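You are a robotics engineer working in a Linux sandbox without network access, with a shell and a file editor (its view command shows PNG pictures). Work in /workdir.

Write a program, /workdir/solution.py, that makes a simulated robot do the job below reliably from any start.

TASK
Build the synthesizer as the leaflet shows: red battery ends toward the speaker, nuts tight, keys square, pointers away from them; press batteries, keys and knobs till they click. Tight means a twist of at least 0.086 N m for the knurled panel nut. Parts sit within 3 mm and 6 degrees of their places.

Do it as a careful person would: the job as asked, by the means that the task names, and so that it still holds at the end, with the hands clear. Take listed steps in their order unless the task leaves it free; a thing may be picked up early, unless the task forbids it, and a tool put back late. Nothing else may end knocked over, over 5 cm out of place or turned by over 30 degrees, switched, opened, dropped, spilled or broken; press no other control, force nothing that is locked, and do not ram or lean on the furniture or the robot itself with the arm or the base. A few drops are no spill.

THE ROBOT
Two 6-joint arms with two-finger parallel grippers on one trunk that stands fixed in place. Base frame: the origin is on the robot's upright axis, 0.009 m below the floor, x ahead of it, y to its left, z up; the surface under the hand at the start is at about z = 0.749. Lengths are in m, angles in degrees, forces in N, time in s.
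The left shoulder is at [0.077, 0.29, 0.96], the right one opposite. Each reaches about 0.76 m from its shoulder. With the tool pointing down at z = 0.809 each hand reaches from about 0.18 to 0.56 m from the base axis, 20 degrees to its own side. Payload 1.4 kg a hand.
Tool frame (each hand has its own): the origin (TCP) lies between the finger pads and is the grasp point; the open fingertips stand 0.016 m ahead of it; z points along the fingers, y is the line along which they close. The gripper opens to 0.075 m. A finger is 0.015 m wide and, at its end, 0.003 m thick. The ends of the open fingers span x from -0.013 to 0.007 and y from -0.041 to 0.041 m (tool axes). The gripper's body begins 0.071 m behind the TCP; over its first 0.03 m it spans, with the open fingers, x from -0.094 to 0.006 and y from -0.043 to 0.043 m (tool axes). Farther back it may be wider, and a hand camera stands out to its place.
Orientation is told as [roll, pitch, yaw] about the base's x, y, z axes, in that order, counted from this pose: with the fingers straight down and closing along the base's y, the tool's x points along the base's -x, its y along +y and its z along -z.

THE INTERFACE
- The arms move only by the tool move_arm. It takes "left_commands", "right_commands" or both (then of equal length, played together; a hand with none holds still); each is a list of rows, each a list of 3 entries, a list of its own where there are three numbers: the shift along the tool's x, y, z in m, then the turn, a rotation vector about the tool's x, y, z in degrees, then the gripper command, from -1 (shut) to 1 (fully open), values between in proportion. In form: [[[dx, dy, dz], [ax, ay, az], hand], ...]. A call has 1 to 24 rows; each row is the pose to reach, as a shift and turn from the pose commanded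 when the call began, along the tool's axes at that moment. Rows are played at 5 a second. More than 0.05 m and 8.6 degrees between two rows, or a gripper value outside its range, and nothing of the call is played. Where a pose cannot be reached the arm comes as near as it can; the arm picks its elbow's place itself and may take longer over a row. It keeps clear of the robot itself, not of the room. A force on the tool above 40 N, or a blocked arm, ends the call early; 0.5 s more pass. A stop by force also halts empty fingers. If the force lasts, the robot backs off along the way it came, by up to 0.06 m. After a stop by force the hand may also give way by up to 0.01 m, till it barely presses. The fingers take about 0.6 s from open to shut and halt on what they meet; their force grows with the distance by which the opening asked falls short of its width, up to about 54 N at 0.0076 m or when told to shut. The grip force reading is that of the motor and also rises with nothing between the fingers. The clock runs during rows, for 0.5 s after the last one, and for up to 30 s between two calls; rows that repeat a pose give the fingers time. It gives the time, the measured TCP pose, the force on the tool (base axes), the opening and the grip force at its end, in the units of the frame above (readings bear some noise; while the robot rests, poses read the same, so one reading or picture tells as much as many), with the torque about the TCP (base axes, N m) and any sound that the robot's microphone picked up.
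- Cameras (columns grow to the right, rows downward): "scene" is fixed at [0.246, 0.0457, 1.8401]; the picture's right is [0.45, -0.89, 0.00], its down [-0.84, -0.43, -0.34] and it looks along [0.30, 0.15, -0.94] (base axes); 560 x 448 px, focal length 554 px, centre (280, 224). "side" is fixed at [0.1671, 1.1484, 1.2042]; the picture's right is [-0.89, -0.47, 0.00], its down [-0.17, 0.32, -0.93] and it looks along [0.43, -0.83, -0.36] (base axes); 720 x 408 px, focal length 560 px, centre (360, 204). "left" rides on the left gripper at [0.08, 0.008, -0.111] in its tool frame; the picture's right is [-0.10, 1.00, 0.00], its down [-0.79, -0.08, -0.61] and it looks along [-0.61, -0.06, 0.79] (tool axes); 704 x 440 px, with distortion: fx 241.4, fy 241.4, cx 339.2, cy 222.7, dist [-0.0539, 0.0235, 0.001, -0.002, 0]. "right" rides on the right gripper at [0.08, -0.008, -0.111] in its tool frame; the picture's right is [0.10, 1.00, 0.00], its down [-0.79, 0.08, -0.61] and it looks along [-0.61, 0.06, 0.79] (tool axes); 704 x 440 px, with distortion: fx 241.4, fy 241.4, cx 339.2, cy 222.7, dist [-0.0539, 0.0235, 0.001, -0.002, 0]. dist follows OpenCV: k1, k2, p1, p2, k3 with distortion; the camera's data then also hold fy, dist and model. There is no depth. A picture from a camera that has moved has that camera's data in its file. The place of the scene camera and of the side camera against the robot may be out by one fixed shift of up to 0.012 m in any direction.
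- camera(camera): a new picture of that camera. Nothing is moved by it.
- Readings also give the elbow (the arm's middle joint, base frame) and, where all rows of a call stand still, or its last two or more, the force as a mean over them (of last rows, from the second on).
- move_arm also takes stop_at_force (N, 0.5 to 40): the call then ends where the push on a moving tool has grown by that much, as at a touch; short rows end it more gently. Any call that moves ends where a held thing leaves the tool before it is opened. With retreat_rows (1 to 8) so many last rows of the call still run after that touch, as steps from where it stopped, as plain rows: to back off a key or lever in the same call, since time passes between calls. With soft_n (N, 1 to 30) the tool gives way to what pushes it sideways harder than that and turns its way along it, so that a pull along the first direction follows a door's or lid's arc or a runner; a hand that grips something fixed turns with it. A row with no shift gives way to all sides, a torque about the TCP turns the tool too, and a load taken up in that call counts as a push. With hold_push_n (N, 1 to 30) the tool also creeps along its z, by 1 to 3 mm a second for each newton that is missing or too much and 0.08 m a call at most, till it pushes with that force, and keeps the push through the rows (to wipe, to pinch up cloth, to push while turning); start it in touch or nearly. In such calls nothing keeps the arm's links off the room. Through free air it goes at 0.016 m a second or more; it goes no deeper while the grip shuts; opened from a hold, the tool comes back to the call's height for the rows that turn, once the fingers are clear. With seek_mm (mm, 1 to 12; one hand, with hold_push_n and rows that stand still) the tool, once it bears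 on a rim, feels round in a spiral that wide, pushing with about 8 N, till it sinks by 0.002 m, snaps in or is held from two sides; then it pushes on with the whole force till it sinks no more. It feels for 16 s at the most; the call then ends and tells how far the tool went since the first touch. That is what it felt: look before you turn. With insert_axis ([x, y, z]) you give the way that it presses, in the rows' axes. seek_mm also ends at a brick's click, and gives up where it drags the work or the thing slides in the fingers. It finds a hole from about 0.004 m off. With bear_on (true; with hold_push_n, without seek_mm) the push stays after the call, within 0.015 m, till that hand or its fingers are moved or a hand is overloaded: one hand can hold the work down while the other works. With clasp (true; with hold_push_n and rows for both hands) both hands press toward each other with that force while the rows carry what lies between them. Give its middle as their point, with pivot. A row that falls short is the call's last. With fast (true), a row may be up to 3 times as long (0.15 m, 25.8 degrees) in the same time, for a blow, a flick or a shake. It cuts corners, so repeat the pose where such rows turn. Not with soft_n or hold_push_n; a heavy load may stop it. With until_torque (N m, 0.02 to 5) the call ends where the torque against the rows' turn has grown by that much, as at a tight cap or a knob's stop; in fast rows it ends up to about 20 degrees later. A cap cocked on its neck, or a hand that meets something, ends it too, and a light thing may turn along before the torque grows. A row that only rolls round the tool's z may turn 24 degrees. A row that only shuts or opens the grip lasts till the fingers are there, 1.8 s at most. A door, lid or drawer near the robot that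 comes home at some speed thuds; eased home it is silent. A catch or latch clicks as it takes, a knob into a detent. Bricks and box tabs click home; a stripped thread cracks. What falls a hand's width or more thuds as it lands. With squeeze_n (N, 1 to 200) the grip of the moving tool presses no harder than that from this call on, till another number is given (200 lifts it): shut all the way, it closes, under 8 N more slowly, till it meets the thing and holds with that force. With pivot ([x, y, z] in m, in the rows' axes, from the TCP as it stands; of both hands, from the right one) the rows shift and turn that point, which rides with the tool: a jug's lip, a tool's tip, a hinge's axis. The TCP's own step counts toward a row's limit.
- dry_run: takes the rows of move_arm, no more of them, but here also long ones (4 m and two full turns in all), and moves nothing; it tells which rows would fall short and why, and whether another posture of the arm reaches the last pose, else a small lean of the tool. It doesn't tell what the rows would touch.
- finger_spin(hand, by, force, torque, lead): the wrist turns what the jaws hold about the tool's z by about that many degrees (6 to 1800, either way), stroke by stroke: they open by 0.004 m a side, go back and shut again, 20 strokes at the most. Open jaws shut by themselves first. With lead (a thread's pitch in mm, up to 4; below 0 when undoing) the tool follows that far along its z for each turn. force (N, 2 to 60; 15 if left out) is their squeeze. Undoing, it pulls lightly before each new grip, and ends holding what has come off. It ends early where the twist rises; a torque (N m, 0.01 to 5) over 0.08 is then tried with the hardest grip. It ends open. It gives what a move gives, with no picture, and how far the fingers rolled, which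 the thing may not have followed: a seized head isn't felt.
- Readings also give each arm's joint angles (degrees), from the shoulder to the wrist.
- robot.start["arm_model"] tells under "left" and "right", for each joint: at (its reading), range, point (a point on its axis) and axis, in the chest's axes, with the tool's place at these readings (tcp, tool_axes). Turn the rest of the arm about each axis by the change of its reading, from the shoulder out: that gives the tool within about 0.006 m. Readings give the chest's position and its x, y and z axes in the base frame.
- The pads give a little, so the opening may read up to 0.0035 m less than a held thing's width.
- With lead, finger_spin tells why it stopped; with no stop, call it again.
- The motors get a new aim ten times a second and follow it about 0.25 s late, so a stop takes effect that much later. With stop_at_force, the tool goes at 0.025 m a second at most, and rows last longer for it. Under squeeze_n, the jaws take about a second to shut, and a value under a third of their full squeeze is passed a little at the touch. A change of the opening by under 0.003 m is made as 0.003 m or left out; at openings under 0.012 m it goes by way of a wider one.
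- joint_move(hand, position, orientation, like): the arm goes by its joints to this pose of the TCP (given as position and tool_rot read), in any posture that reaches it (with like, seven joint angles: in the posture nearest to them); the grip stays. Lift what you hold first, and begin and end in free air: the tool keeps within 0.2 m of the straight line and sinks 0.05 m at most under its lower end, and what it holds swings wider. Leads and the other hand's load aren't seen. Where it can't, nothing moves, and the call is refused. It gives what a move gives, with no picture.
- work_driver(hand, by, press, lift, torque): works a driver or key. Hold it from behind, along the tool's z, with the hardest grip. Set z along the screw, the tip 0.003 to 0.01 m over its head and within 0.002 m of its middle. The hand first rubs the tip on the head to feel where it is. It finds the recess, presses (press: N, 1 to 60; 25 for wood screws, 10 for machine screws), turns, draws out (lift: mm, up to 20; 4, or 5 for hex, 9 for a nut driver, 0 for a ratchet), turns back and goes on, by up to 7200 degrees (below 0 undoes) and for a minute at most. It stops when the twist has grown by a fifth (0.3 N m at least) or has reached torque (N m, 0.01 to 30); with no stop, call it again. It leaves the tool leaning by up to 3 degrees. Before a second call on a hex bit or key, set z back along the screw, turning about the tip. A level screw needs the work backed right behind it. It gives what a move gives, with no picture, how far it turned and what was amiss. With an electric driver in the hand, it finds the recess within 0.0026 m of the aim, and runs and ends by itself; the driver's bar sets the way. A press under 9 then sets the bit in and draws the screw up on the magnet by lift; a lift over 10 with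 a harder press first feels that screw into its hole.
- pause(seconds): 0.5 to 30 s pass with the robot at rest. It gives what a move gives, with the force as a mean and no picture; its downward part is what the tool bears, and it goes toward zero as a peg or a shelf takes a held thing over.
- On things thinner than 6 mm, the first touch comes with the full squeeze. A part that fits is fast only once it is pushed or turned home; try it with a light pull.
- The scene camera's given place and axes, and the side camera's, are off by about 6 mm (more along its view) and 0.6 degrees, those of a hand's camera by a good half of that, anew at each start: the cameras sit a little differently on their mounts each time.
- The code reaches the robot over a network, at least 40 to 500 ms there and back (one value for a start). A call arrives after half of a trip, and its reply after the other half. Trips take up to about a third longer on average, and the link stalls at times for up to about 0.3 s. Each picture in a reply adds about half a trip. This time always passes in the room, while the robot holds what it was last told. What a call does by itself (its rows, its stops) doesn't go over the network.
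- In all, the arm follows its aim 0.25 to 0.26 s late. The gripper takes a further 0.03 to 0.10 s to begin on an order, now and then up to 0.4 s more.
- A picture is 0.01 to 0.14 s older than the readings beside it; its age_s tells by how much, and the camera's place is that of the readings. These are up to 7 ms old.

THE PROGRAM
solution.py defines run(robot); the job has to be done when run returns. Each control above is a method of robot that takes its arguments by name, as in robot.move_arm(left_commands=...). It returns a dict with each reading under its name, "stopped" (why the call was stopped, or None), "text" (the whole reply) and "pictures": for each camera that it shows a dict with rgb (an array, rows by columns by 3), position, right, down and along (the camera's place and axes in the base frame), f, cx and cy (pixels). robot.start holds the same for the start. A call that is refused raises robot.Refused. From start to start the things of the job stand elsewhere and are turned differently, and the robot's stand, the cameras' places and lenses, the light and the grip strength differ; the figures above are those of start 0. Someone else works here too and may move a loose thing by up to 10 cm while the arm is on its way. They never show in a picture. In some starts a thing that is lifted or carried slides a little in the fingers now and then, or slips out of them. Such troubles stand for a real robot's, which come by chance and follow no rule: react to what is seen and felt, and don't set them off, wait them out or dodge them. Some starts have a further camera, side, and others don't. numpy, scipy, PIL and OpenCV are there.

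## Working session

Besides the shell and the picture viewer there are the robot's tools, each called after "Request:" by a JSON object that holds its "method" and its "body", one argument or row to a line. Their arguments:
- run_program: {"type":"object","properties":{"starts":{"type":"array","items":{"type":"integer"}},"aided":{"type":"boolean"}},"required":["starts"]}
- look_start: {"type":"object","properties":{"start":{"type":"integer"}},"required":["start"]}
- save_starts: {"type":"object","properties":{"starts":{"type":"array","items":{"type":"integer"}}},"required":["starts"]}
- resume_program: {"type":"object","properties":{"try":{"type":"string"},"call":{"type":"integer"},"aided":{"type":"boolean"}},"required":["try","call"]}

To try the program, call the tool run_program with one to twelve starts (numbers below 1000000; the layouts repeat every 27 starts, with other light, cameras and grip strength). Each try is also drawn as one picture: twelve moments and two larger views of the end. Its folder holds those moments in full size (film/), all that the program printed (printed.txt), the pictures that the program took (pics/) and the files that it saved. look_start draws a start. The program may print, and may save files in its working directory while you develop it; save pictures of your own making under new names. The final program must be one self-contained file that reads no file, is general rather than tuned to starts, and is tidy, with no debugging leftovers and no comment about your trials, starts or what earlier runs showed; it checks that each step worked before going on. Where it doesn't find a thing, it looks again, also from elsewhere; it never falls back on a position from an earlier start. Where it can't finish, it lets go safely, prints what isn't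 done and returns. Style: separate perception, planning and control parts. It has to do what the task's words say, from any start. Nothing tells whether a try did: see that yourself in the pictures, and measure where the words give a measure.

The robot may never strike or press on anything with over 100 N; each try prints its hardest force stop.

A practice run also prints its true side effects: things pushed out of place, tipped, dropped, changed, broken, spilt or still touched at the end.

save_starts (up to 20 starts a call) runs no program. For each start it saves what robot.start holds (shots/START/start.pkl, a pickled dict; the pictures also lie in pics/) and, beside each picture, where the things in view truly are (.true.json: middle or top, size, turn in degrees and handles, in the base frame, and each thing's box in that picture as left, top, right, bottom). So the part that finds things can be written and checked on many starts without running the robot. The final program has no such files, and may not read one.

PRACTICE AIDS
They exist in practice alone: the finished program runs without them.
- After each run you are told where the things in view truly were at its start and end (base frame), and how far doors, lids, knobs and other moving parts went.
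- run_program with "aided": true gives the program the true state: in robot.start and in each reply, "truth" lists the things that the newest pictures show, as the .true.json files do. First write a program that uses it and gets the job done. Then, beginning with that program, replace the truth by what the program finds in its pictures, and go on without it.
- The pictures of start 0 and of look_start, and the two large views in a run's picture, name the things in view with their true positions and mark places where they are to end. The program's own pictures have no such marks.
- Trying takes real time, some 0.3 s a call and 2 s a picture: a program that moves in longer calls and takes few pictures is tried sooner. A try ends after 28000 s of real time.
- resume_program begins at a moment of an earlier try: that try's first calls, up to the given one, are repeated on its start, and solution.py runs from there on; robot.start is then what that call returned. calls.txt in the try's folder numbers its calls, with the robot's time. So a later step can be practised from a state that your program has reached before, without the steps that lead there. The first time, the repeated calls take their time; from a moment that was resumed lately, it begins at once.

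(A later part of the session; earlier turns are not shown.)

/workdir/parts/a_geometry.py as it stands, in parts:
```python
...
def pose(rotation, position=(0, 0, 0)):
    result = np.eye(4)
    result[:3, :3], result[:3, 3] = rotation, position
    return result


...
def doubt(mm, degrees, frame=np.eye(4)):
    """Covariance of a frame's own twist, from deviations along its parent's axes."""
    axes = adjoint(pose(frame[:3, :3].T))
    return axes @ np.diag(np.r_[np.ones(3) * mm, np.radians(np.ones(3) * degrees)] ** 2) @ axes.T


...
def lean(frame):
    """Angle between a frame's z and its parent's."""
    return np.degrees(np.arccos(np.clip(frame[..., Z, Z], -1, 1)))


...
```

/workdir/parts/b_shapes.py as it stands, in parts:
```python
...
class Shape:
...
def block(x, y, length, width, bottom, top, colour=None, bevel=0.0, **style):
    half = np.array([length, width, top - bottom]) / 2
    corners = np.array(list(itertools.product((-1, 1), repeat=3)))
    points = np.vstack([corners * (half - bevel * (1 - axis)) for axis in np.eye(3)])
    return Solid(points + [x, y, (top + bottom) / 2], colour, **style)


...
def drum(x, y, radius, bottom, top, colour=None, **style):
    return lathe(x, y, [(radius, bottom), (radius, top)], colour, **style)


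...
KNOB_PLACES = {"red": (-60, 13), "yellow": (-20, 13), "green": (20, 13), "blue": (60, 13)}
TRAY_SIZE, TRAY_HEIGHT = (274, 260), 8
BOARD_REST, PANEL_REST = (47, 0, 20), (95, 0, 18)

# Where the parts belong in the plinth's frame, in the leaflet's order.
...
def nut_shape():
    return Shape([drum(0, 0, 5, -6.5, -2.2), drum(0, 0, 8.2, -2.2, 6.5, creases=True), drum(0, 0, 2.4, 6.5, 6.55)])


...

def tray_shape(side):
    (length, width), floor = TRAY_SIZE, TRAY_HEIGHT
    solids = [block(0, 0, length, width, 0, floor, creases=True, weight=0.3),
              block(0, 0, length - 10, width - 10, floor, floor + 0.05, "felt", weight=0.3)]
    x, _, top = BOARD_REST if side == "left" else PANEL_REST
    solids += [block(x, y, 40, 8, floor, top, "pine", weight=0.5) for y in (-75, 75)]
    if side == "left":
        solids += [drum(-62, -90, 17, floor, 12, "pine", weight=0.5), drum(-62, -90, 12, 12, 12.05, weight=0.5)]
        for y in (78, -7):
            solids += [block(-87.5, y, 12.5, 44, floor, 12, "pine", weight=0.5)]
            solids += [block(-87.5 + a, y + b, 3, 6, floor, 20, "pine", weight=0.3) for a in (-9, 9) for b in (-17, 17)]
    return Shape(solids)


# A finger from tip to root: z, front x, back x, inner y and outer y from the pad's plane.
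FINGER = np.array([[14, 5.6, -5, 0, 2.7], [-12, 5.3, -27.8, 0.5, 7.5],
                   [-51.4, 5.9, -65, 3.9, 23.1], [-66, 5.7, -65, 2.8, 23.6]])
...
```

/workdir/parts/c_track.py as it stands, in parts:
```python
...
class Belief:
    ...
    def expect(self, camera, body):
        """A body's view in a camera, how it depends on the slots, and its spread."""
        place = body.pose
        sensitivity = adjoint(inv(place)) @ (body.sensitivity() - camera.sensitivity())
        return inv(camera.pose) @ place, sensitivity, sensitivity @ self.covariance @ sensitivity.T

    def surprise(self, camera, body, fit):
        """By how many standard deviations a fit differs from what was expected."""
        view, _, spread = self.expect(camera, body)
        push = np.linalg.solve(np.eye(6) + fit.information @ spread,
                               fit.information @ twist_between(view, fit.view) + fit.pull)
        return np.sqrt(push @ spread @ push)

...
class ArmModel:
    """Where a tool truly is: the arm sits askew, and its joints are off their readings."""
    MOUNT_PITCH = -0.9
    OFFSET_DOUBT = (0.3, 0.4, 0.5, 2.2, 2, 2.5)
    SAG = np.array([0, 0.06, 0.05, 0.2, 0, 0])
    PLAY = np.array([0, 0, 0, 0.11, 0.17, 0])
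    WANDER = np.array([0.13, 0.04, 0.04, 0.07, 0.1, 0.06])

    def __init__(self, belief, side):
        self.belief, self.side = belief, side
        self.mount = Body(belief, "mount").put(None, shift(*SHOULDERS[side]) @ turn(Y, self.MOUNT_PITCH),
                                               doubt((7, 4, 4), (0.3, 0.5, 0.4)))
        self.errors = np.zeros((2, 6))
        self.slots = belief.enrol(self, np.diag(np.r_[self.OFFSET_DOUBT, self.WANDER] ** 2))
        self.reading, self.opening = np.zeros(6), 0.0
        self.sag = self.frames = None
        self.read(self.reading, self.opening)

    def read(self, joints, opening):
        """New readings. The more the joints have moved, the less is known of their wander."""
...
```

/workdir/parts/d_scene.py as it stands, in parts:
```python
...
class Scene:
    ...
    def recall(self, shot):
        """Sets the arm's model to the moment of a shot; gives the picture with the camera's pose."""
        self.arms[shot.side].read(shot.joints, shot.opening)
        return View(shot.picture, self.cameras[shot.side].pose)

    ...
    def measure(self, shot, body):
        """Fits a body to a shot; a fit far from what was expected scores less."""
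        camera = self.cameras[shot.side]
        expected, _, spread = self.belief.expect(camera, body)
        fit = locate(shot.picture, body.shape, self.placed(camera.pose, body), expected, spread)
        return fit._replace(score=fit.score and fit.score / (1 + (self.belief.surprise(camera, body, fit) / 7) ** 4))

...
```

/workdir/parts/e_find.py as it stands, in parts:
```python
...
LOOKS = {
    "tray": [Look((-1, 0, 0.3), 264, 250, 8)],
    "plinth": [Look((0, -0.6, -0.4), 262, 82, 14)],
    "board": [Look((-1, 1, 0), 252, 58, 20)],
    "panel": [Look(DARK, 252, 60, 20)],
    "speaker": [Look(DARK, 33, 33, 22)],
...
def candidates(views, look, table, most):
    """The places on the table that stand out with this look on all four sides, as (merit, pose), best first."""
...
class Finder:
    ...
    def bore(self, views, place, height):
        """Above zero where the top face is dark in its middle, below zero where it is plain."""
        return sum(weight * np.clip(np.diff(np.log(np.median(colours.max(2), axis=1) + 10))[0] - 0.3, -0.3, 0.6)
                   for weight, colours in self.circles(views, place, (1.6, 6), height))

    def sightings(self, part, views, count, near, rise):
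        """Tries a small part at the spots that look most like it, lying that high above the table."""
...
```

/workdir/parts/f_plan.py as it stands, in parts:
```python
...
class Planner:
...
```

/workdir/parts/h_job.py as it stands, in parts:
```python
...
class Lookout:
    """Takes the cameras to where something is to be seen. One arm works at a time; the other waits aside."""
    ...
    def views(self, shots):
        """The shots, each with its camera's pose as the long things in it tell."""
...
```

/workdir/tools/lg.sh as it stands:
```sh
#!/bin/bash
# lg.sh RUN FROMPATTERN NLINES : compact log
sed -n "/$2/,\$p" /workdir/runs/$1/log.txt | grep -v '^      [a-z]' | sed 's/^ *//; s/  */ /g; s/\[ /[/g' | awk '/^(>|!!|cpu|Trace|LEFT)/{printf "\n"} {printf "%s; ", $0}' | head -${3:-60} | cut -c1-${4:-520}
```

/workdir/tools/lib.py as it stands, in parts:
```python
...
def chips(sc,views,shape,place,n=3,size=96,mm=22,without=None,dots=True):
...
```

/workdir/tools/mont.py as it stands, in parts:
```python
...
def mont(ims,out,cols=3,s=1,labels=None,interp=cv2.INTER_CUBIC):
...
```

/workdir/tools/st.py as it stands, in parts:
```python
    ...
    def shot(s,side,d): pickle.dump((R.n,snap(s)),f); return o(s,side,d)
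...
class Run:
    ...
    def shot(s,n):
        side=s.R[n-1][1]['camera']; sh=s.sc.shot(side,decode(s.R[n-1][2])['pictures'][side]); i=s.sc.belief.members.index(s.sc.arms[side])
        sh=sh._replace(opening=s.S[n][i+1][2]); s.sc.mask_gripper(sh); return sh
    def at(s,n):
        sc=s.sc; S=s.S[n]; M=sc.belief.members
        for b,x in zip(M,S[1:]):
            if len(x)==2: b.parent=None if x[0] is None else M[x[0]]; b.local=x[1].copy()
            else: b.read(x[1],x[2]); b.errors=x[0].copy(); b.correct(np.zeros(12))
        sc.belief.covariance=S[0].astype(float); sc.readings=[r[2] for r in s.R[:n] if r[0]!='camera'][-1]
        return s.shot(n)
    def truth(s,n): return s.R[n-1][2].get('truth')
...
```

```bash
cd /workdir && tools/lg.sh 016_start24 'install circuit' 70 600; cat tools/replay.py tools/tray.py
```

```text
> install circuit board #200 t448; 
> inspect circuit board #200 t448; inspect circuit board in table [582.2 447. 17.3] [-95.3 -0.1 -1.2][true d [-9.8 -2. 1.7] yaw -0.3 tilt 0]; sits False [-240.7 284.1 -25. -1.2 -0. -5.5] [true d [-9.8 -2. 1.7] yaw -0.3 tilt 0]; 
> pick circuit board Move(1.3 left w13 t10 x2 final to [299. 205. 780.] -90) #206 t458; see #209 board 0.53/0.69; ease 8 [2.6 -0.4 6.7]; see #213 board 0.51/0.61; ease 8 [2.3 0.9 3.3]; ease 8 [0.8 -0.6 2.1]; grip 13.0 ; 
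> fit circuit board Move(1.3 left w13 t10 x2 final to [299. 205. 780.] -90) #217 t490; see #219 plinth 0.67/0.17; ease 8 [-2.7 -0.3 -2.1]; ease 8 [-1.8 0.6 -1.3]; see #223 board 0.56/0.51; see_load [4. -0.1 0.4 0. 0.4 -0. ]; see #223 plinth NO 0.00/0.00; see #223 plinth NO 0.00/0.00; see #227 board 0.56/0.50; see_load [4. -0.1 0.4 0. 0.4 -0. ]; see #227 plinth NO 0.68/0.03; see #227 plinth NO 0.68/0.03; ease 2 [0.6 1.1 3.1]; fit False ; see #232 board 0.60/0.65; see #232 plinth 0.81/0.10; see #232 board 0.60/0.65; sits True [-0.3 -0.2 0.3 -0.2 -0.4 0. ] [true d [-9.4 -2.9 2.9] yaw 0.3 tilt 0];
> install front panel #232 t529; 
> inspect front panel #232 t529; inspect front panel in table [516.2 -148.5 16.8] [-99.8 -0. -0.5][true d [-9.8 -3.5 0.7] yaw 0.2 tilt 0]; sits False [354.1 217.1 -34.9 -0.5 0. -10. ] [true d [-9.8 -3.5 0.7] yaw 0.2 tilt 0]; 
> pick front panel Move(1.4 right w58 t15 x23 final to [298. 205. 789.] -90) #239 t545; see #241 panel 0.69/0.89; see #243 panel 0.73/0.92; ease 8 [0.7 0.9 1.8]; grip 57.3 ; 
> fit front panel Move(1.4 right w58 t15 x23 final to [298. 205. 789.] -90) #247 t564; see #249 board 0.56/0.40; see #249 plinth NO 0.00/0.00; ease 8 [0.3 -1. -3.5]; see #253 panel 0.81/0.88; see_load [-1.8 -0. -1.8 0.9 -0.6 -0.4]; see #253 board NO 0.00/0.00; see #253 plinth NO 0.00/0.00; see #253 board NO 0.00/0.00; see #253 plinth NO 0.00/0.00; ease 2 [1.5 1.1 4.7]; fit False ; see #258 panel 0.83/0.77; see #258 board 0.73/0.14; see #258 plinth 0.89/0.08; see #258 panel 0.83/0.79; sits True [-0.3 0. 1.1 -0.4 -0.4 -0.1] [true d [-8.5 -2.3 3.8] yaw 0.1 tilt 0]; sits True [-0.3 0. 1.1 -0.4 -0.
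> install nut #258 t590; 
> inspect nut #258 t590; sight nut 0 0.52@315,-212,t0 0.44@484,-248,t90; inspect nut in table [314.5 -211.7 14.4] [0.3 -0.1 0.1][true d [-9.5 -2.7 1.6] yaw -154.7 tilt 0]; sits False [535.2 13.1 -46.8 0.2 0. 90. ] [true d [-9.5 -2.7 1.6] yaw -154.7 tilt 0]; 
> pick nut Move(2.4 left w18 t20 x-2 final to [299. 323. 798.] 135) #264 t603; see #268 nut 0.36/0.79; ease 8 [2.3 -0.2 2.1]; ease 8 [1.5 -1.7 8.3]; ease 8 [0.9 -0.9 4.6]; see #272 nut 0.44/0.80; ease 8 [1.2 -0.9 1.8]; ease 8 [2. -2.8 0.7]; grip 14.7 ; 
> fit nut Move(2.4 left w18 t20 x-2 final to [299. 323. 798.] 135) #276 t642; see #278 panel 0.69/0.19; see #278 board NO 0.69/0.06; see #278 plinth NO 0.70/0.05; ease 8 [-3. -0.4 -2.5]; ease 8 [-2.5 -0.2 -1.5]; ease 8 [-2.1 -0.2 -2. ]; see #282 nut 0.70/0.50; see_load [2.6 -0.3 -0.2 -0.3 -1. -0.2]; see #282 panel 0.66/0.28; see #282 board 0.66/0.09; see #282 plinth NO 0.72/0.05; ease 8 [-2. -0.4 -0.6]; see #286 nut 0.72/0.49; see_load [2.5 -0.3 -0.1 -0.3 -0.9 0. ]; see #286 panel 0.68/0.25; see #286 board NO 0.67/0.08; see #286 plinth NO 0.70/0.06; ease 2 [0.9 0.6 11.8]; see #292 nut 0.74/0.4
!! fit Setback the nut doesn't go onto its seat #305; 
> recover #305 t728; 
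> lay nut Move(0.0 left w18 t20 x-2 relay to [314. -211. 752.] 2) #305 t728; see #307 nut 0.66/0.46; see_load [2.3 -0.4 0.2 -0.6 -1.3 0.2]; ease 5 [1.4 -0.7 1.1]; 
> inspect nut #310 t741; sight nut 0 0.56@314,-210,t0 0.46@484,-248,t90; inspect nut in table [314.5 -209.7 14.3] [1. -0. 0.1][true d [-8.5 -3.7 1.4] yaw -142.0 tilt 0]; sits False [531.5 14.2 -46.9 0.1 0. 90.8] [true d [-8.5 -3.7 1.4] yaw -142.0 tilt 0]; 
> pick nut Move(2.4 left w18 t20 x-3 final to [299. 322. 798.] 120) #318 t758; see #322 nut 0.50/0.74; ease 8 [1.4 -0.5 2.1]; see #326 nut 0.55/0.74; ease 8 [0.8 -2.9 4.7]; ease 8 [0.8 -1.8 3.8]; grip 15.5 ; 
> fit nut Move(2.4 left w18 t20 x-3 final to [299. 322. 798.] 120) #330 t798; see #332 panel NO 0.42/0.20; see #332 board NO 0.31/0.04; see #332 plinth 0.80/0.10; ease 8 [-1.9 0.5 -1.2]; see #336 nut 0.64/0.47; see_load [0.2 -0.3 0.8 -2. -1.8 -0.6]; see #336 panel NO 0.39/0.15; see #336 board NO 0.36/0.03; see #336 plinth 0.82/0.08; ease 2 [0.1 0.9 6. ]; fit False ; see #340 panel 0.57/0.20; see #340 board NO 0.31/0.05; see #340 plinth NO 0.85/0.07; see #340 nut 0.65/0.74; sits True [-0.2 0.3 4. 4.6 2.3 -151.5] [true d [-8.9 -3.1 1.3] yaw -149.0 tilt 0]; sits False [-0.2 0.3 4. 4.6 2.3 -151.5]
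> tighten nut #340 t824; see #343 panel 0.66/0.18; see #343 board NO 0.82/0.02; see #343 plinth NO 0.79/0.06; grip 15.5 ; see #351 panel 0.51/0.17; see #351 board NO 0.77/0.01; see #351 plinth NO 0.78/0.05; grip 15.0 ; see #357 panel 0.55/0.17; see #357 board NO 0.77/0.01; see #357 plinth NO 0.76/0.05; grip 15.2 ; see #363 panel 0.52/0.17; see #363 board NO 0.78/0.01; see #363 plinth NO 0.77/0.05; grip 15.5 ; see #369 panel 0.52/0.18; see #369 board NO 0.79/0.01; see #369 plinth NO 0.79/0.05; grip 15.5 ; see #375 panel 0.52/0.17; see #375 board NO 0.73/0.01; see #375 plinth NO 0.77/0.05; grip 
> install nut #451 t1102; 
> inspect nut #451 t1102; sight nut 0 0.31@317,-23,t0 0.31@315,-21,t0; sight nut 51 0.23@313,83,t90 0.19@305,69,t90; 
> survey #460 t1120; sight red knob 0 0.42@226,-94,t90; sight red knob 51 -0.00@307,272,t90 -0.17@262,249,t0; sight yellow knob 0 0.59@202,-4,t0 0.08@176,495,t90; sight green knob 0 0.55@338,24,t0 0.08@402,-276,t0; sight blue knob 0 0.79@402,-276,t0 -0.04@179,524,t90; sight key 0 0.79@443,-233,t90 0.77@448,-86,t0 0.76@456,-190,t0 0.75@440,-135,t0 0.61@483,-16,t0 0.37@182,520,t0; sight nut 0 0.47@402,-266,t90 0.41@439,-133,t61; survey ; sight nut 0 0.50@440,-231,t90 0.40@490,-249,t90; inspect nut in table [489.6 -248.8 16.1] [92.2 89.9 13.8][true d [166.6 -229.8 3.5] yaw -11.8 tilt 0]; sits Fal
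> pick nut Move(5.9 right w18 t70 x-9 relay to [256. 24. 744.] 120) #509 t1207; see #511 nut 0.49/0.86; ease 8 [-1.7 0.1 -2. ]; see #515 nut 0.44/0.85; ease 8 [0.8 -0.2 7.6]; ease 8 [2. -0.9 11.3]; 
!! pick Setback the fingers don't get down #517; 
> recover #517 t1235; 
> inspect nut #519 t1237; sight nut 0 0.46@441,-231,t91 0.44@490,-249,t90; inspect nut in table [490.2 -248.6 16.3] [-93.2 90. -172.6][true d [167.2 -229.6 3.8] yaw 162.8 tilt 0]; sits False [336.8 186.9 -44.9 -121.5 11.8 121.4] [true d [167.2 -229.6 3.8] yaw 162.8 tilt 0]; 
> pick nut Move(6.7 right w18 t70 x-9 relay to [388. -192. 752.] -60) #525 t1249; see #528 nut NO 0.29/0.80; 
!! pick Setback the nut isn't where it was #528; 
> recover #528 t1261; 
> inspect nut #530 t1264; sight nut 0 0.45@490,-249,t90 0.43@440,-231,t90; sight nut 51; inspect nut in table [490.1 -248.6 16.2] [-151.1 89.9 130.6][true d [167.1 -229.6 3.8] yaw 104.9 tilt 0]; sits False [336.8 186.8 -45. -120.9 13. 120.8] [true d [167.1 -229.6 3.8] yaw 104.9 tilt 0]; 
> pick nut Move(9.4 right w18 t100 x-10 relay to [256. 24. 744.] 120) #536 t1274; see #538 nut NO 0.28/0.85; 
!! pick Setback the nut isn't where it was #538; 
> recover #538 t1281; 
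> inspect nut #540 t1284; sight nut 0 0.54@441,-231,t91 0.44@490,-249,t90; inspect nut in table [490.1 -249. 16. ] [-103.2 89.7 178.6][true d [167.1 -230. 3.6] yaw 152.8 tilt 0]; sits False [337.1 186.8 -45.2 -121.1 13. 120.6] [true d [167.1 -230. 3.6] yaw 152.8 tilt 0]; 
> pick nut Move(9.8 right w18 t100 x-10 relay to [388. -192. 752.] -60) #546 t1296; see #549 nut 0.45/0.83; see #551 nut 0.36/0.82; ease 8 [4. -0.2 7.6]; ease 8 [6.4 0.2 11.1]; 
!! pick Setback the fingers don't get down #553; 
> recover #553 t1320; 
> inspect nut #555 t1323; sight nut 0 0.44@490,-249,t90 0.42@440,-231,t91; sight nut 51; inspect nut in table [490.2 -248.6 16.1] [-125.1 89.8 156.5][true d [167.2 -229.6 3.8] yaw 130.9 tilt 0]; sits False [336.5 186.9 -45.1 -121.1 13. 120.7] [true d [167.2 -229.6 3.8] yaw 130.9 tilt 0]; 
> pick nut Move(10.8 right w18 t70 x-9 relay to [256. 24. 744.] 120) #561 t1333; see #563 nut 0.50/0.84; ease 8 [2.4 0.1 2.6]; ease 8 [-2.4 -0.5 -1.9]; see #567 nut 0.44/0.85; ease 8 [2.2 0.7 7.2]; ease 8 [3.7 1. 10.4]; 
!! pick Setback the fingers don't get down #569; 
> recover #569 t1360; 
> inspect nut #571 t1363; sight nut 0 0.51@441,-231,t91 0.43@490,-248,t90; inspect nut in table [490.4 -248.5 16.2] [-129.7 89.9 151.1][true d [167.4 -229.5 3.9] yaw 126.3 tilt 0]; sits False [336.6 186.9 -45. -121.4 12. 121.3] [true d [167.4 -229.5 3.9] yaw 126.3 tilt 0]; 
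> pick nut Move(11.5 right w18 t70 x-9 relay to [388. -192. 752.] -60) #577 t1375; see #580 nut NO 0.30/0.80; 
!! pick Setback the nut isn't where it was #580; 
> recover #580 t1387; 
> inspect nut #582 t1390; sight nut 0 0.46@459,-189,t68 0.45@490,-249,t90; inspect nut in table [490.3 -248.7 16.3] [-129.7 89.9 151.6][true d [167.3 -229.7 4.1] yaw 126.3 tilt 0]; sits False [336.7 186.7 -44.9 -121.2 12.6 121. ] [true d [167.3 -229.7 4.1] yaw 126.3 tilt 0]; 
> pick nut Move(13.1 right w18 t120 x-9 relay to [256. 24. 744.] 120) #588 t1400; see #590 nut NO 0.27/0.88; 
!! pick Setback the nut isn't where it was #590; 
> recover #590 t1408; 
> inspect nut #592 t1411; sight nut 0 0.45@440,-233,t90 0.44@459,-189,t67; sight nut 51; inspect nut in table [511.7 -252.7 16. ] [-98. 89.9 -173.9][true d [188.7 -233.7 3.8] yaw 158.0 tilt 0]; sits False [340.9 208.2 -45.2 -119.6 15.4 119.3] [true d [188.7 -233.7 3.8] yaw 158.0 tilt 0]; 
> pick nut Move(13.4 right w18 t120 x-9 relay to [388. -192. 752.] -60) #598 t1422; see #601 nut 0.64/0.87; ease 8 [-0.6 2. -0.3]; ease 8 [-1.6 -0.4 -2. ]; see #605 nut 0.62/0.87; ease 8 [4.9 -2.2 8.8]; ease 8 [6.9 -3.3 13. ]; 
!! pick Setback the fingers don't get down #607; 
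> recover #607 t1454; 
> inspect nut #609 t1457; sight nut 0 0.36@512,-252,t90 0.34@490,-249,t90; sight nut 51; inspect nut in table [511.5 -252.5 16.2] [-106.8 89.8 176. ][true d [188.5 -234.5 4. ] yaw 149.2 tilt 0]; sits False [340.7 208.1 -45. -120.5 14. 120.1] [true d [188.5 -234.5 4. ] yaw 149.2 tilt 0]; 
> pick nut Move(14.9 right w18 t70 x-9 relay to [256. 24. 744.] 120) #615 t1468; see #617 nut 0.50/0.87; ease 8 [0.7 -2.1 0.8]; see #620 nut 0.45/0.86; ease 8 [3.6 0.9 7.5]; ease 8 [5.1 1.7 11. ]; 
!! pick Setback the fingers don't get down #622; 
> recover #622 t1491; 
> inspect nut #624 t1493; sight nut 0 0.40@511,-252,t90 0.35@491,-249,t90; sight nut 51; inspect nut in table [511.4 -252.5 16.1] [-114.2 89.7 166.9][true d [188.4 -234.5 4. ] yaw 141.8 tilt 0]; sits False [340.8 208. -45.1 -121.4 12.4 120.9] [true d [188.4 -234.5 4. ] yaw 141.8 tilt 0]; 
> pick nut Move(15.6 right w18 t70 x-9 relay to [388. -192. 752.] -60) #630 t1505; see #633 nut NO 0.31/0.81; 
!! pick Setback the nut isn't where it was #633; 
> recover #633 t1518; 
> inspect nut #635 t1521; sight nut 0 0.47@445,-232,t90 0.40@512,-253,t90; inspect nut in table [511.8 -252.8 16.1] [-115.1 89.9 168.6][true d [188.8 -234.8 4. ] yaw 140.9 tilt 0]; sits False [341.1 208.4 -45.1 -119.8 14.9 119.7] [true d [188.8 -234.8 4. ] yaw 140.9 tilt 0]; 
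> pick nut Move(16.1 right w18 t140 x-6 relay to [256. 24. 744.] 120) #641 t1531; see #643 nut NO 0.24/0.88; 
!! pick Setback the nut isn't where it was #643; 
> recover #643 t1539; 
> inspect nut #645 t1542; sight nut 0 0.36@490,-249,t90 0.36@511,-253,t90; sight nut 51; inspect nut in table [490. -248.8 16.1] [-151.6 90. 128.9][true d [167. -230.8 4. ] yaw 104.4 tilt 0]; sits False [336.9 186.7 -45.1 -121.5 11.8 121.5] [true d [167. -230.8 4. ] yaw 104.4 tilt 0]; 
> pick nut Move(16.8 right w18 t130 x-8 relay to [388. -192. 752.] -60) #651 t1553; see #654 nut 0.53/0.86; ease 8 [-1.2 -0. -2. ]; see #657 nut 0.46/0.86; ease 8 [5.5 1.8 10.3]; ease 8 [7.9 2.1 15. ]; 
!! pick Setback the fingers don't get down #659; 
> recover #659 t1581; 
exec(open('/workdir/tools/lib.py').read())
def records(run):
    f=open(f'/workdir/runs/{run}/replies.pkl','rb'); S=pickle.load(f); R=[]
    try:
        while 1: R.append(pickle.load(f))
    except Exception: pass
    return S,R
def decode(r): return {**r,'pictures':{c:{**p,'rgb':cv2.imdecode(p['rgb'],1)} for c,p in r['pictures'].items()}}
class End(BaseException): pass
class Fake:
    class Refused(Exception): pass
    def __init__(s,run,upto=10**9): s.start,s.R=records(run); s.R=s.R[:upto]; s.n=0; s.last=s.start
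    def __getattr__(s,name):
        def call(**kw):
            while name=='camera' and s.n<len(s.R) and s.R[s.n][0]!='camera': s.n+=1
            if s.n>=len(s.R): raise End
            if name!='camera' and s.R[s.n][0]=='camera': return s.last
            r=s.R[s.n][2]; s.n+=1
            if isinstance(r,str): raise s.Refused(r)
            if name!='camera': s.last=r
            return decode(r)
        return call
def dev(*names):
    for n in names: exec(compile(open(f'/workdir/dev/{n}.py').read(),n,'exec'),globals())
def replay(run,upto=10**9):
    os.chdir(f'/workdir/runs/{run}')
    try: main(Fake(run,upto))
    except End: pass
    finally: os.chdir('/workdir')
exec(open('/workdir/tools/st.py').read().split("if __name__")[0]); exec(open('/workdir/tools/tune.py').read())
par=dict(L=274,W=260,H=8,l=264,w=250,rx=95,ry=103,rl=40,rw=8,rh=18,bx=47,by=75,bl=40,bw=8,bh=20,sx=-62,sy=-90,sr=17,si=12,sh=12,cx=-87.5,c1=78,c2=-7,cl=12.5,cw=44,ch=12,pa=9,pb=17,ph=20,LL=274,LW=260,Ll=264,Lw=250)
def solids(p,side):
    g=type('P',(),p); L,W,l,w=(g.LL,g.LW,g.Ll,g.Lw) if side=='left' else (g.L,g.W,g.l,g.w)
    s=[block(0,0,L,W,0,g.H,creases=True,weight=.3),block(0,0,l,w,g.H,g.H+.05,'felt',weight=.3)]
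    if side=='right': return s+[block(g.rx,k*g.ry,g.rl,g.rw,g.H,g.rh,'pine') for k in(-1,1)]
    s+=[block(g.bx,k*g.by,g.bl,g.bw,g.H,g.bh,'pine') for k in(-1,1)]+[drum(g.sx,g.sy,g.sr,g.H,g.sh,'pine'),drum(g.sx,g.sy,g.si,g.sh,g.sh+.05)]
    for y in (g.c1,g.c2): s+=[block(g.cx,y,g.cl,g.cw,g.H,g.ch,'pine')]+[block(g.cx+a*g.pa,y+b*g.pb,3,6,g.H,g.ph,'pine') for a in(-1,1) for b in(-1,1)]
    return s
items=[]
for run in ('016_start24','016_start8'):
    r=Run(run)
    for n in list(r.S)[20:]:
        sh=r.at(n)
        if sh.opening<70: continue
        for side,t in zip(SHOULDERS,r.sc.trays):
            f=locate(sh.picture,build(par,side),[],inv(r.sc.cameras[sh.side].pose)@t.pose,doubt(2,.5))
            if f.share>.4 and f.score>.45 and norm(f.view[:3,3])<380: sh.picture.blurs={}; items.append([sh.picture,f.view,side])
print(len(items),sum(i[2]=='left' for i in items)); items=items[::max(len(items)//60,1)]
tune(items,par,{k:4 for k in par},8)
```

View /workdir/start0/pics/000_scene.png

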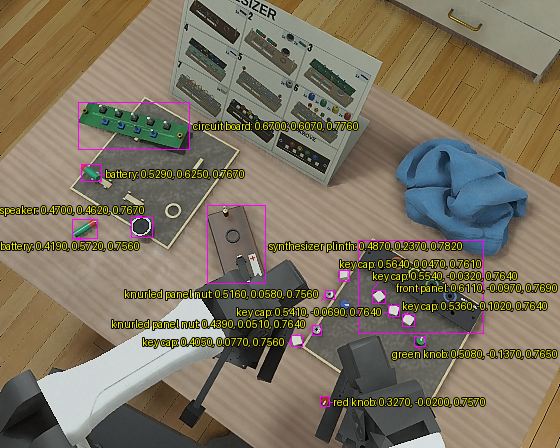

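```bash
cd /workdir && python - <<'E'
import re
p='parts/b_shapes.py'; s=open(p).read()
s=s.replace('''TRAY_SIZE, TRAY_HEIGHT = (274, 260), 8
BOARD_REST, PANEL_REST = (47, 0, 20), (95, 0, 18)
''','''TRAY_HEIGHT = 8
PANEL_REST = (93.6, 0, 18)
''')
old=s[s.index('def tray_shape'):s.index('# A finger from tip to root')]
new='''def tray_shape(side):
    """Its felt floor and the wooden rests for the parts."""
    floor, pine = TRAY_HEIGHT, {"colour": "pine", "weight": 0.5}
    solids = [block(0, 0, 273, 260.5, 0, floor, creases=True, weight=0.3),
              block(0, 0, 264, 251, floor, floor + 0.05, "felt", weight=0.3)]
    if side == "right":
        return Shape(solids + [block(PANEL_REST[X], y, 48, 6.7, floor, PANEL_REST[Z], **pine) for y in (-100.7, 100.7)])
    solids += [block(49, y, 41, 7.2, floor, 18, **pine) for y in (-75.5, 75.5)]
    solids += [drum(-60.2, -90.5, 16.8, floor, 11.7, **pine), drum(-60.2, -90.5, 11.7, 11.7, 11.75, weight=0.5)]
    for y in (78.7, -7.1):
        solids += [block(-85.1, y, 11, 44, floor, 10.8, **pine)]
        solids += [block(-85.1 + a, y + b, 3, 6, floor, 18.3, **pine) for a in (-9, 9) for b in (-17, 17)]
    return Shape(solids)


'''
s=s.replace(old,new); open(p,'w').write(s)
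E
grep -n "BOARD_REST\|TRAY_SIZE" parts/*.py; python tools/st.py 016_start24 454 456 458 460 509 511 2>&1 | tail -3
```

```text
    sc=s.sc; S=s.S[n]; M=sc.belief.members
               ~~~^^^
KeyError: 454
```

```bash
cd /workdir && python - <<'E'
exec(open('/workdir/tools/st.py').read().split("if __name__")[0])
r=Run('016_start24'); ns=[n for n in r.S if 451<=n<=461]; print(ns)
ims=[]
for n in ns[-3:]+[264,272,282]:
    sh=r.at(n); ims.append(sh.picture.rgb[:310])
mont(ims,'/tmp/a.png',2,1,[str(n) for n in ns[-3:]+[264,272,282]])
print([ (t['name'],t['centre'],t['tilt']) for t in r.truth(ns[-1]) if 'nut' in t['name']])
E
```

```text
[451, 456, 458, 460]
[('knurled panel nut', [0.323, -0.019, 0.75], 0), ('knurled panel nut', [0.306, 0.326, 0.796], 0)]
```

View /tmp/a.png

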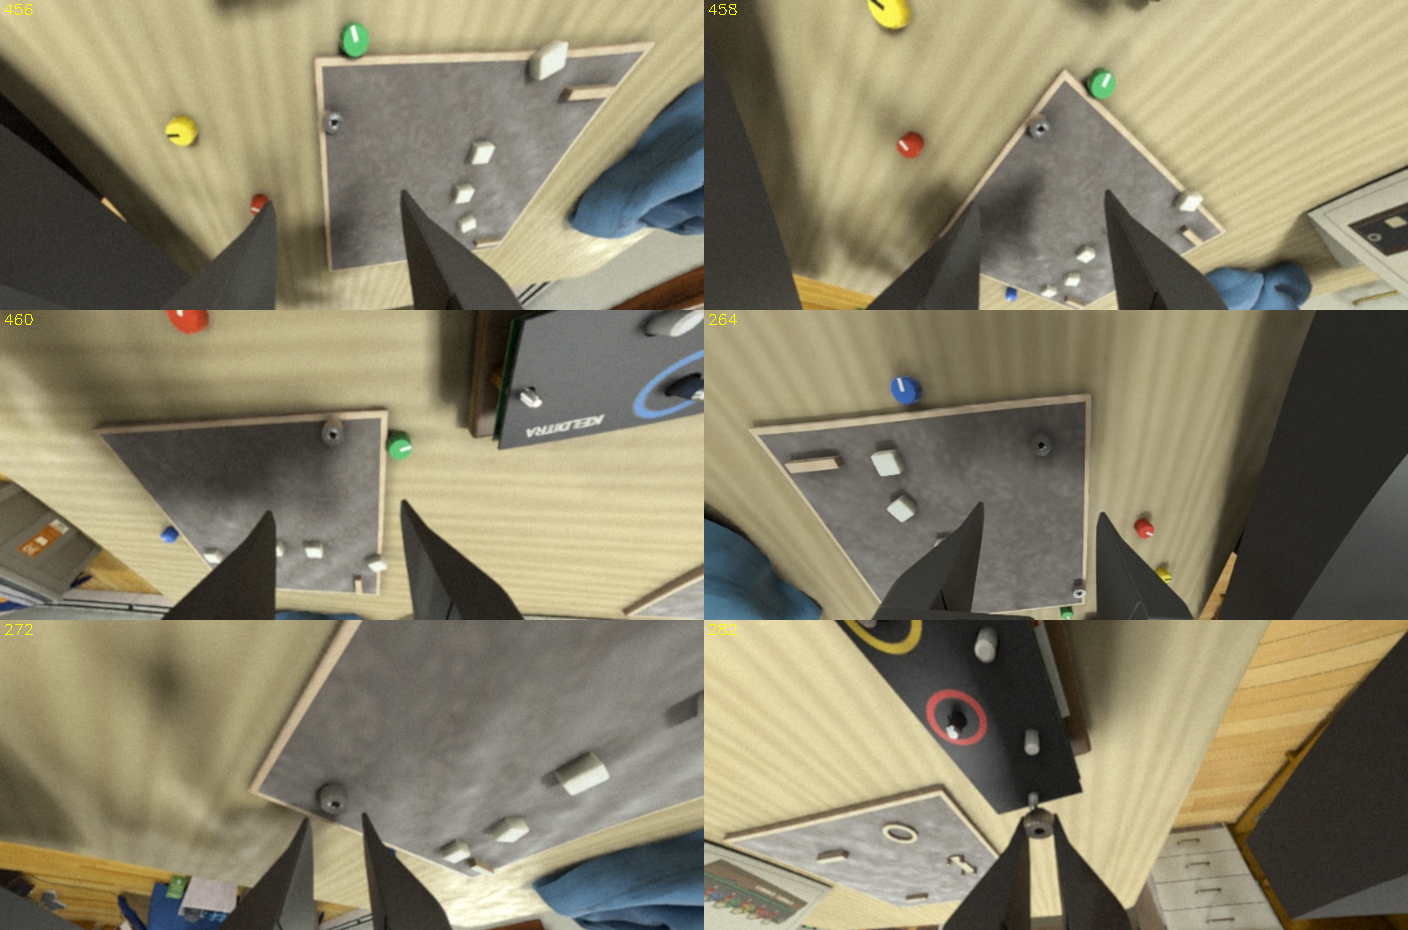

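```bash
cd /workdir && cat > tools/ed.py <<'E'
def ed(f,*pairs):
    p=f'/workdir/parts/{f}.py' if '/' not in f else f'/workdir/{f}.py'; s=open(p).read()
    for a,b in zip(pairs[::2],pairs[1::2]):
        if isinstance(a,tuple): i=s.index(a[0]); j=s.index(a[1],i+1) if a[1] else len(s); s=s[:i]+b+s[j:]
        else:
            assert s.count(a)==1,(s.count(a),a); s=s.replace(a,b)
    open(p,'w').write(s)
E
python - <<'E'
exec(open('/workdir/tools/ed.py').read())
ed('b_shapes',"""    return Shape([drum(0, 0, 5, -6.5, -2.2), drum(0, 0, 8.2, -2.2, 6.5, creases=True), drum(0, 0, 2.4, 6.5, 6.55)])
""","""    return Shape([drum(0, 0, 8.2, -2.2, 6.5, creases=True), drum(0, 0, 5, -6.5, -2.2),
                  drum(0, 0, 5, 6.5, 6.52, "pale", weight=0), drum(0, 0, 2.4, 6.5, 6.55, "black", weight=2.5)])
""")
ed('c_track',"WANDER = np.array([0.13, 0.04, 0.04, 0.07, 0.1, 0.06])","WANDER = np.array([0.15, 0.08, 0.08, 0.15, 0.2, 0.15])",
"    MOUNT_PITCH = -0.9\n",'''    MOUNT_PITCH = -0.9
    MOUNT_DOUBT = {"left": (0, (0.3, 0.5, 0)), "right": ((9, 6, 6), (0.3, 0.5, 0.5))}
''',
"doubt((7, 4, 4), (0.3, 0.5, 0.4)))","doubt(*self.MOUNT_DOUBT[side]))",
'''"""Where a tool truly is: the arm sits askew, and its joints are off their readings."""''',
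'''"""Where a tool truly is, reckoned from the left shoulder: the arm sits askew, its joints are off their readings."""''',
"""        view, _, spread = self.expect(camera, body)
        push =""","""        view, _, spread = self.expect(camera, body)
        spread = spread + doubt(0.7, 0.35)
        push =""")
E
python - <<'E'
exec(open('/workdir/tools/st.py').read().split("if __name__")[0])
rows=[]
r=Run('016_start24')
for ns in ([456,458,460],[260,262,264],[314,316,318]):
    ns=[n for n in r.S if n<=ns[-1]][-3:]; r.at([n for n in r.S if n>ns[-1]][0]); sc=r.sc; L=Lookout(None,sc,Planner(sc)); V=L.views([r.shot(n) for n in ns])
    part=sc.nuts[1] if ns[0]>400 else sc.nuts[0]; part.parent=None
    F=sorted(L.finder.sightings(part,V,1,None,0),key=lambda s:-s.score)[:3]
    print([f'{s.score:.2f}@{s.place[:3,3].round()} t{lean(s.place):.0f} b{L.finder.bore(V,s.place,6.5):.2f}' for s in F])
    rows.append(np.hstack([chips(sc,V,part.shape,F[0].place,size=200,mm=16,without=part,dots=d) for d in (0,1)]))
cv2.imwrite('/tmp/a.png',np.vstack(rows)[...,::-1])
E
```

```text
['0.46@[477. -21. 744.] t54 b0.00', '0.35@[335.  22. 745.] t90 b0.00', '0.34@[450. -81. 753.] t90 b-0.07']
['0.62@[ 315. -212.  751.] t0 b1.45', '0.53@[ 448. -230.  751.] t81 b0.00', '0.45@[336.  12. 751.] t42 b0.00']
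['0.65@[ 315. -210.  751.] t0 b1.53', '0.52@[ 449. -230.  750.] t76 b0.00', '0.48@[334.  13. 753.] t90 b0.00']
```

View /tmp/a.png

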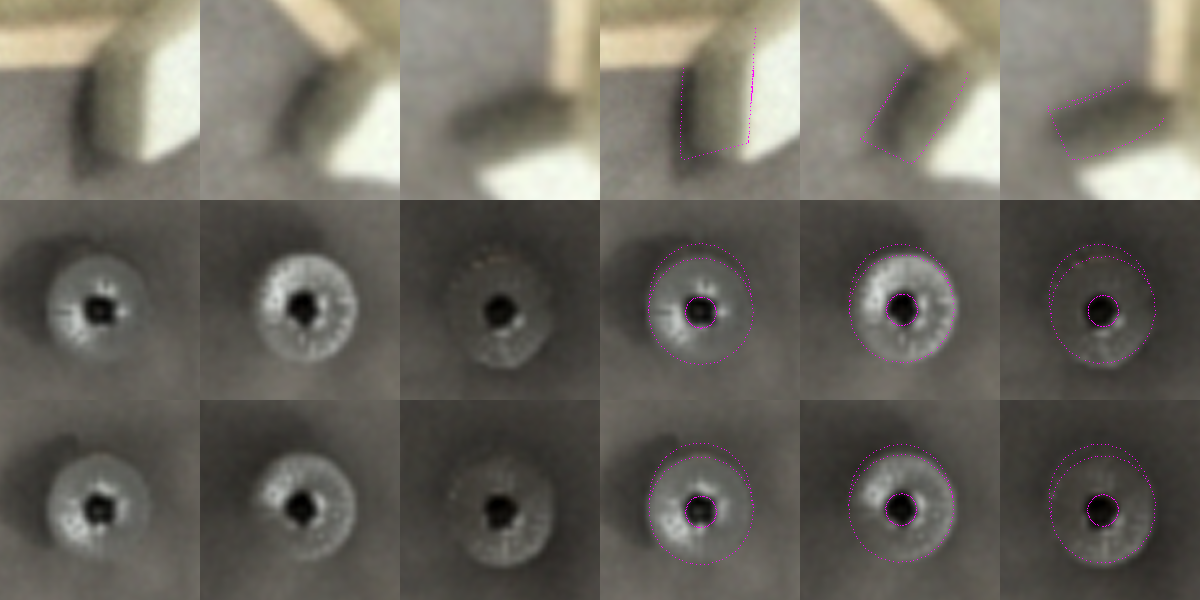

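```bash
cd /workdir && python - <<'E'
exec(open('/workdir/tools/st.py').read().split("if __name__")[0])
rows=[]
r=Run('016_start24')
ns=[456,458,460]; r.at(460); sc=r.sc; L=Lookout(None,sc,Planner(sc)); S=[r.shot(n) for n in ns]
for sh in S:
    sc.recall(sh); print([(b.name,round(f.score,2),round(f.share,2)) for b in sc.trays+[sc.panel] for f in [sc.measure(sh,b)]])
V=L.views(S)
part=sc.nuts[1]; print(part.pose[:3,3]); part.parent=None
for look in LOOKS['nut']: print([f'{m:.2f}@{p[:2,3].round()}' for m,p in candidates(V,look,sc.table.pose,4)])
F=sorted(L.finder.sightings(part,V,1,np.array([320,-20,750]),0),key=lambda s:-s.score)[:4]
print([f'{s.score:.2f}@{s.place[:3,3].round()} t{lean(s.place):.0f} b{L.finder.bore(V,s.place,6.5):.2f}' for s in F])
rows.append(np.hstack([chips(sc,V,part.shape,F[0].place,size=200,mm=16,without=part,dots=d) for d in (0,1)]))
cv2.imwrite('/tmp/a.png',np.vstack(rows)[...,::-1])
E
```

```text
[('left tray', 0, 0), ('right tray', np.float64(0.51), 0.9), ('front panel', 0, 0)]
[('left tray', 0, 0), ('right tray', np.float64(0.48), 0.72), ('front panel', 0, 0)]
[('left tray', np.float64(0.65), 0.1), ('right tray', np.float64(0.51), 0.83), ('front panel', np.float64(0.63), 0.12)]
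[314.56 -23.28 751.53]
['0.61@[326.  21.]', '0.53@[329. 174.]', '0.52@[210. -10.]', '0.52@[312. 107.]']
['0.62@[328.  21.]', '0.52@[208. -13.]', '0.52@[316. 111.]', '0.50@[298.  87.]']
['0.76@[340.  24.]', '0.47@[ 404. -274.]', '0.46@[350. 186.]', '0.44@[330.  89.]']
['0.67@[330.  24.]', '0.63@[228. -81.]', '0.56@[318.  90.]', '0.56@[334. 180.]']
['0.66@[330.  86.]', '0.56@[452. -88.]', '0.56@[488. -16.]', '0.56@[322. 108.]']
['0.40@[315. -21. 752.] t0 b0.30', '0.39@[315. -21. 752.] t0 b0.25', '0.36@[315. -21. 752.] t0 b0.36', '0.25@[336.  22. 745.] t90 b0.00']
```

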